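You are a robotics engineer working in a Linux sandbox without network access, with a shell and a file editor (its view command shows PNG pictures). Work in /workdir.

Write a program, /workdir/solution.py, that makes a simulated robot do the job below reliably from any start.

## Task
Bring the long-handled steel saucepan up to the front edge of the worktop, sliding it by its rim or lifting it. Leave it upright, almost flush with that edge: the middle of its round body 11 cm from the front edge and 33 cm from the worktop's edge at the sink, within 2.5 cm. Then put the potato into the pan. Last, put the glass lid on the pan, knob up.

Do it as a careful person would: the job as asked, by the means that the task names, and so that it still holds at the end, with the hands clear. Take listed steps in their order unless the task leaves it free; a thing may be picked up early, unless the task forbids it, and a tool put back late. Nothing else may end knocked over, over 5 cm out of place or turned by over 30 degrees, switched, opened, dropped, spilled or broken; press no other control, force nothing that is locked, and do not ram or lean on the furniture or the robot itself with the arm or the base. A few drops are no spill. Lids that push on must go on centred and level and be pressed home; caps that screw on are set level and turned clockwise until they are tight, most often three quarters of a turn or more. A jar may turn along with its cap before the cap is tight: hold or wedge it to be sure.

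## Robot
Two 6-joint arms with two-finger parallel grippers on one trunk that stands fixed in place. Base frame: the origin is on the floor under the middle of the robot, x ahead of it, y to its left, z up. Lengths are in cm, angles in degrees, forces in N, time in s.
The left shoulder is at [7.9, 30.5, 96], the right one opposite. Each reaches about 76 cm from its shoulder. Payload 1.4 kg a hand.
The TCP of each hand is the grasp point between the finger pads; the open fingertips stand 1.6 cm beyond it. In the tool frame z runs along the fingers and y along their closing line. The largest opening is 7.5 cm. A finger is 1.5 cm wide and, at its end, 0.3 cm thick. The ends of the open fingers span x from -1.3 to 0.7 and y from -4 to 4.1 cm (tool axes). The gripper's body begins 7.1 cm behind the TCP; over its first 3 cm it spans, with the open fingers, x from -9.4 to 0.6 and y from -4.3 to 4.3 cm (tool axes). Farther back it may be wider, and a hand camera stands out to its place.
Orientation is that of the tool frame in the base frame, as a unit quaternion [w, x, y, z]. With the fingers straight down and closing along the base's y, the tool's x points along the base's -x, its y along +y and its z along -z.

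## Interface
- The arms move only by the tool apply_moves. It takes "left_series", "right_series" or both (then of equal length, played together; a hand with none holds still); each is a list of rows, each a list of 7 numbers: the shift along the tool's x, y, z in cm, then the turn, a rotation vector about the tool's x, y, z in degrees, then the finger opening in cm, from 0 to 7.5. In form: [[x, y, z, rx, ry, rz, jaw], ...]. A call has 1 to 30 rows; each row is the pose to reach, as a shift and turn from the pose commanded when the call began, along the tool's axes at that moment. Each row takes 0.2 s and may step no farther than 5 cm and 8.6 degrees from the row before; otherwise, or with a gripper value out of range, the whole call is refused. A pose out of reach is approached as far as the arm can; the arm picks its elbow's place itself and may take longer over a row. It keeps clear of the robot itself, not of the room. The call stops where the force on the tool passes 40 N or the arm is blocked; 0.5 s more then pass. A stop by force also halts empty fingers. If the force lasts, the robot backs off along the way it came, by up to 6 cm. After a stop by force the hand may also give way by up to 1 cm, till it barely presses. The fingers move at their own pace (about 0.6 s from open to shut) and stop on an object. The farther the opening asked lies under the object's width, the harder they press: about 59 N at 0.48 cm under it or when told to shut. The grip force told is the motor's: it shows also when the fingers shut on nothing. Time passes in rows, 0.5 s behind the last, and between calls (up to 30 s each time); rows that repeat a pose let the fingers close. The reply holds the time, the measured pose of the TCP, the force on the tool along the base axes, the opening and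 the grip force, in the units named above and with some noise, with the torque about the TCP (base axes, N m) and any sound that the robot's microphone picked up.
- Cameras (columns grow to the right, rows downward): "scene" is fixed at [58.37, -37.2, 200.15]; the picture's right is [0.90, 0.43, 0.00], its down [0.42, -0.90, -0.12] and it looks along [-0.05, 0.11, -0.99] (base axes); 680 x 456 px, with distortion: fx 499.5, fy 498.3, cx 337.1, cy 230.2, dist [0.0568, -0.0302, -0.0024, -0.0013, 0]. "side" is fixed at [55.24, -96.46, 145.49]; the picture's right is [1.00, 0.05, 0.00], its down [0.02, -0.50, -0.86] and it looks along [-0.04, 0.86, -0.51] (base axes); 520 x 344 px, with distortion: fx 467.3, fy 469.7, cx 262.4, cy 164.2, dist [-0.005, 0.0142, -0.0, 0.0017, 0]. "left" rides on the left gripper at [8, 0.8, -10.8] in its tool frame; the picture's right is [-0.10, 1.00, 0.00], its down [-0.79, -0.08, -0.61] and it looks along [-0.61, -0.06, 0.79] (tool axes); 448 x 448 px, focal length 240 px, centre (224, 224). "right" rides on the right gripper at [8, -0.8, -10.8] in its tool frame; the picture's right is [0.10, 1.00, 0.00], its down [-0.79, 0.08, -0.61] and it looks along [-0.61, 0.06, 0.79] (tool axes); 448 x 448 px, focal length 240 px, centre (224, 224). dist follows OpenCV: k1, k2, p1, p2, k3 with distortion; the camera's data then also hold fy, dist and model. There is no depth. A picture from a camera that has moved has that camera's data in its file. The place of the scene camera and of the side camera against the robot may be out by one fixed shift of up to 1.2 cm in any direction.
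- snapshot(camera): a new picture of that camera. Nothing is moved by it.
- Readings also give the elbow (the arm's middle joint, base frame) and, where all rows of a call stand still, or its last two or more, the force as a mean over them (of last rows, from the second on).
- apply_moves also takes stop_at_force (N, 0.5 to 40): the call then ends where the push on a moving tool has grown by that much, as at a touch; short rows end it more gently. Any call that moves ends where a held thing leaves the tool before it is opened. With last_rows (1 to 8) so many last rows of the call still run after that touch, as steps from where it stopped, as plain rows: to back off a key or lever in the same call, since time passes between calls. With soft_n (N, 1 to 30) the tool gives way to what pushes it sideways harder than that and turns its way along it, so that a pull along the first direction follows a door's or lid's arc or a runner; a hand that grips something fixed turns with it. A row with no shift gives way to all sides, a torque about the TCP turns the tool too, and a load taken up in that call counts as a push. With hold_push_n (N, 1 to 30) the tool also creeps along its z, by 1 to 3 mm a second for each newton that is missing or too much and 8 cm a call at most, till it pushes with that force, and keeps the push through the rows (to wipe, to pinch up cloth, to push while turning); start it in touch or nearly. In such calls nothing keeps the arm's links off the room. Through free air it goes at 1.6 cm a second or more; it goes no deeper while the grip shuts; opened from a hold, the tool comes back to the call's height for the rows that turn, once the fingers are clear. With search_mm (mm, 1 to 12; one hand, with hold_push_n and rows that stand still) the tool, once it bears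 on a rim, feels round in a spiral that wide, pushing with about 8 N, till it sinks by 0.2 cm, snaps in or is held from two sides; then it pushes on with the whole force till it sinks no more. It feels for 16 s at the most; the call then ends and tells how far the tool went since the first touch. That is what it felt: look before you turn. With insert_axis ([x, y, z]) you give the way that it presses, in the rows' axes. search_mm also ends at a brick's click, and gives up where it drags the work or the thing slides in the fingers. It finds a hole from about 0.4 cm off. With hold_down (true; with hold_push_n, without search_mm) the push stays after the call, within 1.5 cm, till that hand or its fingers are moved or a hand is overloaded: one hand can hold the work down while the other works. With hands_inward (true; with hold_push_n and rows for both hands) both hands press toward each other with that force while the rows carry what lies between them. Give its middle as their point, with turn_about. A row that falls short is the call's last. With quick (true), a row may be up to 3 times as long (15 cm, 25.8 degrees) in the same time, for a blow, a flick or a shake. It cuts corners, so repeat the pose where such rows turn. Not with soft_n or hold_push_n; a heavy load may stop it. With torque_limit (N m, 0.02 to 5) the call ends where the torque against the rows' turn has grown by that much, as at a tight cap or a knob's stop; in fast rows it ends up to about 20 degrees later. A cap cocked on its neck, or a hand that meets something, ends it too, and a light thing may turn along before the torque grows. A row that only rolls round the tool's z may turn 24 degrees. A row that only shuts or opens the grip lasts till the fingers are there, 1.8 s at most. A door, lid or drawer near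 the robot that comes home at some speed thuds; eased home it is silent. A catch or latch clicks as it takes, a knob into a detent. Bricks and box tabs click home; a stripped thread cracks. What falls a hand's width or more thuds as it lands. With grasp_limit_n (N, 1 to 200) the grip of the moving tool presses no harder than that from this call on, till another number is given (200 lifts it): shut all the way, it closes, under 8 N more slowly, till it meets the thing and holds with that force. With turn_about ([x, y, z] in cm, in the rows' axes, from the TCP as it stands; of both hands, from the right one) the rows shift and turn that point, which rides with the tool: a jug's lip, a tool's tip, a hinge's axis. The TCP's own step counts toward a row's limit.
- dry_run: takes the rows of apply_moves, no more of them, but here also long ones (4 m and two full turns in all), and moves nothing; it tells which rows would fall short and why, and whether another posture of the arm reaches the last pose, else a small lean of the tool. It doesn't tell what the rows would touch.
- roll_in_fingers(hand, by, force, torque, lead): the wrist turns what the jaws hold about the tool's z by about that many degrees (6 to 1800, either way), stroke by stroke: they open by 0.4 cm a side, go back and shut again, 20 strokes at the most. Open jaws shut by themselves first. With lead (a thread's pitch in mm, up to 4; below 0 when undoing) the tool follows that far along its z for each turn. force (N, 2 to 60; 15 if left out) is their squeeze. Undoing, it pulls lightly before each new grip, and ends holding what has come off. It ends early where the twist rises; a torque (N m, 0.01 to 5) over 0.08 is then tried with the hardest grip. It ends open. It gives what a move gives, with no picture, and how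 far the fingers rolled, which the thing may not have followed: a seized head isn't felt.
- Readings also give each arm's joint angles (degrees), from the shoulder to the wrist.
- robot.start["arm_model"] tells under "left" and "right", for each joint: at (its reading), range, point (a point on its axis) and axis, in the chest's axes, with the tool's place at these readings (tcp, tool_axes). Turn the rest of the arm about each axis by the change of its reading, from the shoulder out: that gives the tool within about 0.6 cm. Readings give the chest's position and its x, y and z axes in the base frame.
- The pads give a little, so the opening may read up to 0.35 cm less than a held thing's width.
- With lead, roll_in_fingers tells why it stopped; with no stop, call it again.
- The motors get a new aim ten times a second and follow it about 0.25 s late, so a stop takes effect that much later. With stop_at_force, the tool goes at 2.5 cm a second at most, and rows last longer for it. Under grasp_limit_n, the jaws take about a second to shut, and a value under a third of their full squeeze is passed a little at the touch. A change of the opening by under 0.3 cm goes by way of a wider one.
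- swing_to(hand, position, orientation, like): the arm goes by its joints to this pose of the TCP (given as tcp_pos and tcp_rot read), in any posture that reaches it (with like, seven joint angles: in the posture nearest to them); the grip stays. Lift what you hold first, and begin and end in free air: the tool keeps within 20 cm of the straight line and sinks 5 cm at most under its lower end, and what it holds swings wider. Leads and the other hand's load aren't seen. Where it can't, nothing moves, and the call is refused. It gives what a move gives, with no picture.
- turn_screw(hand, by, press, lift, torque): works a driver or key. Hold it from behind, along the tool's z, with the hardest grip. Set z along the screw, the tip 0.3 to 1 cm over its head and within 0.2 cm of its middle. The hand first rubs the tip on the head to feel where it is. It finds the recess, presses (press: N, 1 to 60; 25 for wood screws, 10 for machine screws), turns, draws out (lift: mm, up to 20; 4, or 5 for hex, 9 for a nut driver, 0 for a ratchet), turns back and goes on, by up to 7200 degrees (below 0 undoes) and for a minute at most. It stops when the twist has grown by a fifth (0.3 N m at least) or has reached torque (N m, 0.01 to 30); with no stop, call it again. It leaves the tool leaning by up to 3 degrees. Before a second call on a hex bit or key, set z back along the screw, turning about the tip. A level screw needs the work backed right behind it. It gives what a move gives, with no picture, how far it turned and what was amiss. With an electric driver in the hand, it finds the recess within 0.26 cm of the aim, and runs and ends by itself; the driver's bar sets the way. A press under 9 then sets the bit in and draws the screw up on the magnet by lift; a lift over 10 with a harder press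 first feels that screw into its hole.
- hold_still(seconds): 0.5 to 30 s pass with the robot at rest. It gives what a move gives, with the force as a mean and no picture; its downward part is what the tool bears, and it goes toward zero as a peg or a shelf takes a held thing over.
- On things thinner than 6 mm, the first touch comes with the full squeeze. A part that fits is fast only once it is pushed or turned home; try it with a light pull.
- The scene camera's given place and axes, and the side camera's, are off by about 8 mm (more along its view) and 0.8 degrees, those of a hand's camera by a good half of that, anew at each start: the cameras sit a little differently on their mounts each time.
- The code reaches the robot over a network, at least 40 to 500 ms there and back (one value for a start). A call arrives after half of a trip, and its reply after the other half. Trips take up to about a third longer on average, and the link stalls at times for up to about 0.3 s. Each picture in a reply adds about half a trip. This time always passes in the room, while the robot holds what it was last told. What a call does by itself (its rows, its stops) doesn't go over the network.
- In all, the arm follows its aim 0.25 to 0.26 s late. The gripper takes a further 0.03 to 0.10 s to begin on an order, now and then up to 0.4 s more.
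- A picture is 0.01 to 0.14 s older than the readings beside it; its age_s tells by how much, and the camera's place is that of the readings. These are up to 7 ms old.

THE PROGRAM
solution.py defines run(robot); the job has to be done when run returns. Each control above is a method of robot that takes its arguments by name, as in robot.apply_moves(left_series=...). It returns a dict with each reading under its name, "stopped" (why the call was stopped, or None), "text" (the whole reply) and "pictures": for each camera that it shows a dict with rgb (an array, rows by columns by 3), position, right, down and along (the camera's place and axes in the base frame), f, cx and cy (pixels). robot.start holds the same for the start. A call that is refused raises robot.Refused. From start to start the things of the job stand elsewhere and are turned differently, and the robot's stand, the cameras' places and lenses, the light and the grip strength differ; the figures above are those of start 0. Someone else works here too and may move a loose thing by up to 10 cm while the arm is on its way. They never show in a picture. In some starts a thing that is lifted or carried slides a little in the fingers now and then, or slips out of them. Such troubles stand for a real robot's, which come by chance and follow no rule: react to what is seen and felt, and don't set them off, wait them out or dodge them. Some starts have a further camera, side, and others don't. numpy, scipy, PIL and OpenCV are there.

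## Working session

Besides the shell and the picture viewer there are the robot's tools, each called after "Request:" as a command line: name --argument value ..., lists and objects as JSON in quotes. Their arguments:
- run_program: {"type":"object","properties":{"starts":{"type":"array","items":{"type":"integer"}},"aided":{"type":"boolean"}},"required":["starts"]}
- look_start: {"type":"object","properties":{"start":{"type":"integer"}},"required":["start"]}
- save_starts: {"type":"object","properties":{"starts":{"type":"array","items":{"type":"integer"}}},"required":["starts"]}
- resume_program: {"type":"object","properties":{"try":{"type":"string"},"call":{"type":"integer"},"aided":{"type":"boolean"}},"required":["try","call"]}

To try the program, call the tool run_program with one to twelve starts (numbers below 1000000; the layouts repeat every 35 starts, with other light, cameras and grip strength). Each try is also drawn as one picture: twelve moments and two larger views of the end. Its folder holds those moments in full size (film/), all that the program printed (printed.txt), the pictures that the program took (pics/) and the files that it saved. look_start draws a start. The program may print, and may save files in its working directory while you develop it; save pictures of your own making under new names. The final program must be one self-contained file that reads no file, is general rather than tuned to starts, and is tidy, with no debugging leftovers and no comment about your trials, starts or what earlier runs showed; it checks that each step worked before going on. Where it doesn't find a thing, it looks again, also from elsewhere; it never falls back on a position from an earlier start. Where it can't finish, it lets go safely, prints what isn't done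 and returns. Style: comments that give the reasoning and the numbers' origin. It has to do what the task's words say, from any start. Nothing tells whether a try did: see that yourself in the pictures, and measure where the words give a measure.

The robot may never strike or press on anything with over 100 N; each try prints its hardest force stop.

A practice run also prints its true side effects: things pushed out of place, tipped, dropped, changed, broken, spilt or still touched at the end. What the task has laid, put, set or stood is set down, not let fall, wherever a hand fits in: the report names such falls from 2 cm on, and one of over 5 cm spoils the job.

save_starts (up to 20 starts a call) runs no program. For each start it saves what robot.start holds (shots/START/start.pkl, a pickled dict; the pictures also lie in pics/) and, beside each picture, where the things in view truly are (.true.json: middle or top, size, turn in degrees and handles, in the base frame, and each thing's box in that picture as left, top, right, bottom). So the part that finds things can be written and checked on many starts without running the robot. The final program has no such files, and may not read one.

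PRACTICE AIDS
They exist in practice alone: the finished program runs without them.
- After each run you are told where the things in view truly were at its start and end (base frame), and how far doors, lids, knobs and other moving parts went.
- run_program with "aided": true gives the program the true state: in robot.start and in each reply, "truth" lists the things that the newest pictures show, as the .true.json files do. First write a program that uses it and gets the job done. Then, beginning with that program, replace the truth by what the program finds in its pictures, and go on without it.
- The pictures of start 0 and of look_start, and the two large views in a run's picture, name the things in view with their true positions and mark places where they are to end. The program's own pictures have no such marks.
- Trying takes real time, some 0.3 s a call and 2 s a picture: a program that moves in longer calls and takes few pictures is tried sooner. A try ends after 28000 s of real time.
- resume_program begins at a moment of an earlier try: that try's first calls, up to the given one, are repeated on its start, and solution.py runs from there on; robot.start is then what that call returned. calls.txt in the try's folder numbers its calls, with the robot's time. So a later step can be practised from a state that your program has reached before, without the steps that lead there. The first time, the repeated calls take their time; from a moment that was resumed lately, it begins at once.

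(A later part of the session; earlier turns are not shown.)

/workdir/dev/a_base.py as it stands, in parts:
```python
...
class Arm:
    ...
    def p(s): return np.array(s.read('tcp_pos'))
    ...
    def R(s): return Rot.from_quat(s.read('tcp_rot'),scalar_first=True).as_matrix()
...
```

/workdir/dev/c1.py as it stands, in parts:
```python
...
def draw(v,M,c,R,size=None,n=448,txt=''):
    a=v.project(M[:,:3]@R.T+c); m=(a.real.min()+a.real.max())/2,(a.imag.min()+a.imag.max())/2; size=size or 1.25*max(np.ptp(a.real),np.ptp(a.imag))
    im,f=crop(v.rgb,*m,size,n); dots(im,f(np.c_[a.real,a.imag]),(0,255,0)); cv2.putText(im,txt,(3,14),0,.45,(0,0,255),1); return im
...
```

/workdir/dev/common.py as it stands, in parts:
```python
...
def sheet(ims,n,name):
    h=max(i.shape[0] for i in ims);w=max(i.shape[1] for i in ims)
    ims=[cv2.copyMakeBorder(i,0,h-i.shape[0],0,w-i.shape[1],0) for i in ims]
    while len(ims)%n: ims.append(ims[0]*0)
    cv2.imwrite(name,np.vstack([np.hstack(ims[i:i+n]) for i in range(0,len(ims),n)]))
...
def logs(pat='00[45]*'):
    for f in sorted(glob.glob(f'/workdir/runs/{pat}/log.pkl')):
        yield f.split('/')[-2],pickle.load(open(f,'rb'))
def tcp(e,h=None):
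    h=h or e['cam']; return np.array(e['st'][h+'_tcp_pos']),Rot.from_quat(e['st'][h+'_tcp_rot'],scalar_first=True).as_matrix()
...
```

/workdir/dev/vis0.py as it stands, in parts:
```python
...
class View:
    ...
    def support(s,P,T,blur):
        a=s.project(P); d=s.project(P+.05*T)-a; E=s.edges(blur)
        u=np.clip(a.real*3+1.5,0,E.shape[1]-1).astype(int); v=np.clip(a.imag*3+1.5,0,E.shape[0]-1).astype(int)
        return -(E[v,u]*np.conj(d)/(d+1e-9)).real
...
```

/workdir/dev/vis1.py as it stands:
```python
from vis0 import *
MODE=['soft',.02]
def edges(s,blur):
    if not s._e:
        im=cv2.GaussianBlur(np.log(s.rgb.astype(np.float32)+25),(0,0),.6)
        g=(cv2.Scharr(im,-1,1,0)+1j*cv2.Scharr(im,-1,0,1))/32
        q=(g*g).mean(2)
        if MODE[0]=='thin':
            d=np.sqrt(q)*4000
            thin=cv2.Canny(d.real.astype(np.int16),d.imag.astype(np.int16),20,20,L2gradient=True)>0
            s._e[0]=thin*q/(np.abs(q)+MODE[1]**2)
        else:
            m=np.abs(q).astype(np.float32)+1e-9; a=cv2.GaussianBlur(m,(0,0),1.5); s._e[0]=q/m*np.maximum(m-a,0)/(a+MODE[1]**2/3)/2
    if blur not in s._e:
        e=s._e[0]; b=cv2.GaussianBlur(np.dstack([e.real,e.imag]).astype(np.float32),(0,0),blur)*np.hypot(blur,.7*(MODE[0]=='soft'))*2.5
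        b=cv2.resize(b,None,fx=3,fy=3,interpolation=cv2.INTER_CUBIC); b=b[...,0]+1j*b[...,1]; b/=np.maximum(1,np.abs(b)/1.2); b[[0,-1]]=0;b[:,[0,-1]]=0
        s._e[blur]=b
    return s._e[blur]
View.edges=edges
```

View /workdir/dev/lid.png

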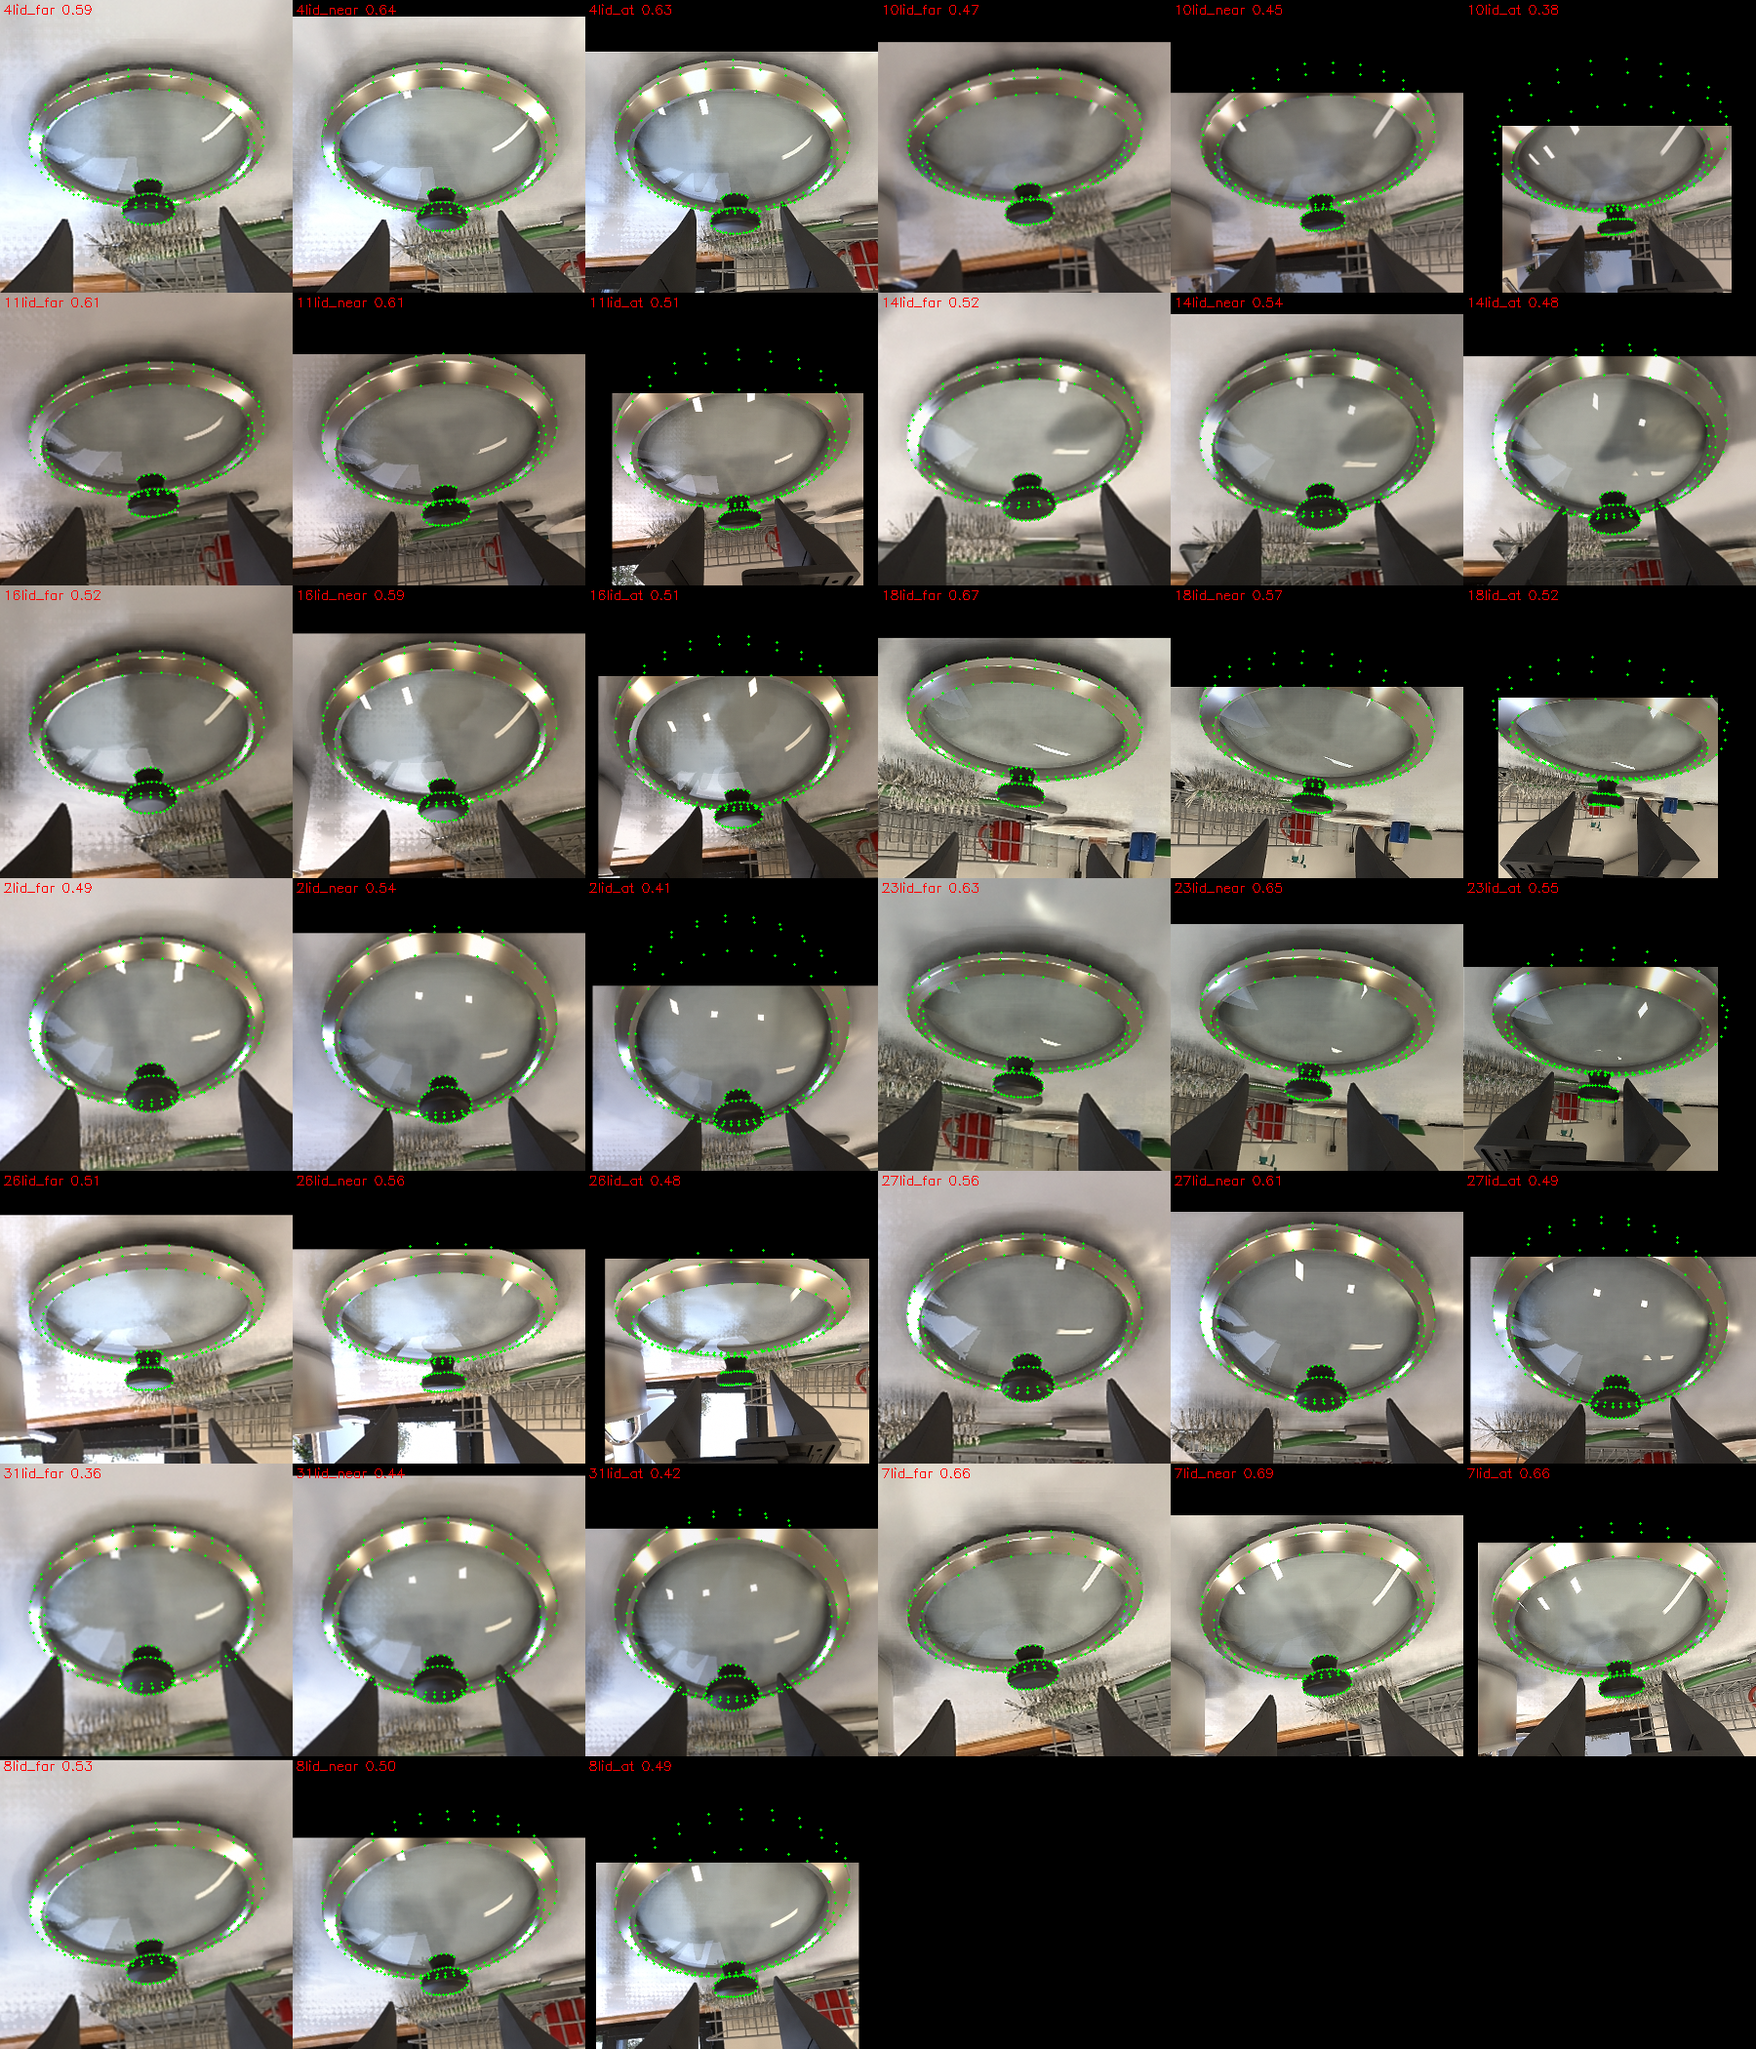

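```bash
cd /workdir/dev; cat > c4.py <<'E'
from c1 import *
def path(pts,step=.3):
    out=[]
    for a,b in zip(pts[:-1],pts[1:]):
        a,b=np.array(a,float),np.array(b,float);L=np.linalg.norm(b-a); n=int(np.clip(L/step,2,10))
        out+=[[*(a+(b-a)*(i+.5)/n),*(b-a)/L] for i in range(n)]
    return np.array(out)
FP=dict(xb=-4.4,xt=-.85,zt=1.6,yi=3.75,yt=4.05,y1=4.45,y2=5.,y3=6.2)
def fin_m(eye,p=FP):
    M=path([(p['xb'],p['yi'],-5),(p['xt'],p['yi'],p['zt']),(.6,p['yi'],p['zt']),(.6,p['yt'],p['zt']),(.6,p['y1'],-.25),(.6,p['y2'],-2),(.6,p['y3'],-5)])
    return np.vstack([M,M*[1,-1,1,1,-1,1]])
def toolview(e):
    v=View(e['pic']);p,R=tcp(e); v.eye=(v.eye-p)@R; v.axes=v.axes@R; return v
data=[]
for n,L in logs():
    for e in L:
        if e['tag']=='cal': data.append((n[9:]+e['cam'],toolview(e)))
print([v.eye for n,v in data[:6]])
for it in range(4):
    F=[fit(v,fin_m,np.zeros(3),.3,.3,blurs=(3,1.5,.7),seed=it) for n,v in data]; mean=np.mean([f[0] for f in F],0);print(np.mean([f[2] for f in F]),mean,np.std([f[0] for f in F],0))
    def total(p,b):
        M=fin_m(0,p); return np.mean([v.support(M[:,:3]@R.T+c,M[:,3:]@R.T,b).mean() for (n,v),(c,R,_) in zip(data,F)])
    for b in (1.5,.7):
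      for k in list(FP): FP[k]=max(FP[k]+np.array([-1,-.6,-.3,-.2,-.1,-.05,-.02,0,.02,.05,.1,.2,.3,.6,1]),key=lambda x:total({**FP,k:x},b))
    print({k:round(float(v),2) for k,v in FP.items()},total(FP,.7),flush=True)
sheet([draw(v,fin_m(0),c,R,n=600,txt=n+' %.2f'%f)[100:500] for (n,v),(c,R,f) in list(zip(data,F))[:9]],3,'o.png')
del data
for n,L in logs():
  for h in('left','right'):
    F=[fit(toolview(e),fin_m,np.zeros(3),.3,.3,blurs=(3,1.5,.7)) for e in L if e['cam']==h and e['tag'] in('cal','pan_far','pot_near','lid_far')]
    print(n,h,*[str(f[0])+'%.2f'%f[2] for f in F])
E
python c4.py
```

```text
[array([  8.05,   0.77, -10.68]), array([  8.02,  -0.8 , -10.8 ]), array([  7.98,   0.78, -10.7 ]), array([  7.98,  -0.75, -10.77]), array([  7.99,   0.74, -10.66]), array([  7.98,  -0.76, -10.77])]
0.6629075512968434 [-0.05 -0.02 -0.01] [0.47 0.29 0.43]
{'xb': -5.0, 'xt': -0.5, 'zt': 1.65, 'yi': 3.77, 'yt': 4.09, 'y1': 4.4, 'y2': 4.98, 'y3': 6.24} 0.7784635886952623
0.7868852279014621 [-0.07 -0.02  0.04] [0.47 0.29 0.43]
{'xb': -5.0, 'xt': -0.5, 'zt': 1.65, 'yi': 3.77, 'yt': 4.09, 'y1': 4.4, 'y2': 4.98, 'y3': 6.24} 0.8073367216218702
0.7869664012264972 [-0.06 -0.02  0.03] [0.47 0.29 0.42]
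{'xb': -5.0, 'xt': -0.5, 'zt': 1.65, 'yi': 3.77, 'yt': 4.09, 'y1': 4.4, 'y2': 4.98, 'y3': 6.24} 0.807485794603594
0.7861282823447738 [-0.07 -0.02  0.04] [0.47 0.29 0.43]
{'xb': -5.0, 'xt': -0.5, 'zt': 1.65, 'yi': 3.77, 'yt': 4.09, 'y1': 4.4, 'y2': 4.98, 'y3': 6.24} 0.8067918755785771
004_start4 left [-1.05 -0.4   0.4 ]0.78 [-1.08 -0.34  0.45]0.76
004_start4 right [-0.25  0.03  0.06]0.95 [-0.28  0.05  0.03]0.80 [-0.24  0.06  0.03]0.90
005_start10 left [ 0.45 -0.13 -0.04]0.65 [ 0.51 -0.1  -0.09]0.58
005_start10 right [-1.03  0.03  0.3 ]0.86 [-1.03  0.07  0.31]0.80 [-1.07  0.07  0.35]0.61
005_start11 left [ 0.41  0.09 -0.09]0.78 [ 0.48  0.1  -0.1 ]0.62 [ 0.45  0.1  -0.  ]0.60
005_start11 right [-0.28  0.27 -0.09]0.84 [-0.3   0.27 -0.08]0.71 [-0.33  0.24 -0.09]0.81
005_start14 left [-0.39 -0.12 -0.23]0.78 [-0.43 -0.2  -0.08]0.65 [-0.41 -0.11 -0.27]0.62 [-0.4  -0.11 -0.19]0.71
005_start14 right [ 0.8  -0.53 -0.92]0.77
005_start16 left [ 0.01 -0.26 -0.06]0.73 [ 0.13 -0.22 -0.25]0.70
005_start16 right [-0.14  0.04 -0.81]0.83 [-0.22  0.02 -0.54]0.68 [-0.17  0.   -0.77]0.80
005_start18 left [-0.52  0.18  0.99]0.79 [-0.52  0.16  0.92]0.82
005_start18 right [ 0.17 -0.02 -0.43]0.92 [ 0.18 -0.06 -0.39]0.87 [ 0.15 -0.04 -0.35]0.90 [ 0.15 -0.01 -0.38]0.90
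005_start2 left [ 0.71  0.29 -0.43]0.77 [ 0.7   0.29 -0.45]0.71 [0.24 0.27 0.38]0.63 [ 0.68  0.31 -0.35]0.58 [ 0.72  0.31 -0.38]0.74
005_start2 right [-0.11 -0.16  0.02]0.77
005_start23 left [0.32 0.34 0.32]0.84
005_start23 right [ 0.36 -0.1   0.18]0.86 [ 0.23 -0.12  0.12]0.69 [ 0.23 -0.13  0.15]0.84 [ 0.25 -0.06  0.17]0.74
005_start26 left [-0.26 -0.36  0.6 ]0.75 [-0.18 -0.34  0.58]0.68
005_start26 right [-0.29 -0.39  0.65]0.71 [-0.25 -0.35  0.71]0.62 [-0.29 -0.32  0.6 ]0.58
005_start27 left [-0.36 -0.38 -0.09]0.78 [-0.38 -0.41  0.08]0.76 [-0.34 -0.42 -0.1 ]0.59 [-0.38 -0.4   0.04]0.79
005_start27 right [-0.51  0.42  0.31]0.82
005_start31 left [-0.24  0.24  0.03]0.64 [-0.29  0.24  0.22]0.50 [-0.22  0.32  0.04]0.62
005_start31 right [0.28 0.06 0.22]0.89 [0.25 0.03 0.1 ]0.84
005_start7 left [-0.58 -0.13  0.15]0.86 [-0.59 -0.11  0.15]0.84 [-0.59 -0.08  0.14]0.91 [-0.53 -0.07  0.2 ]0.81
005_start7 right [ 0.47 -0.04  0.15]0.76 [ 0.48 -0.04  0.16]0.77 [ 0.41 -0.05  0.12]0.84
005_start8 left [ 0.13  0.72 -0.62]0.66 [ 0.14  0.84 -0.65]0.63
005_start8 right [ 0.2  -0.31  0.3 ]0.65 [ 0.25 -0.32  0.35]0.55 [ 0.19 -0.33  0.33]0.50/workdir/dev/c4.py:6: RuntimeWarning: invalid value encountered in divide
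  out+=[[*(a+(b-a)*(i+.5)/n),*(b-a)/L] for i in range(n)]
/workdir/dev/vis0.py:34: RuntimeWarning: invalid value encountered in divide
  return -(E[v,u]*np.conj(d)/(d+1e-9)).real
```

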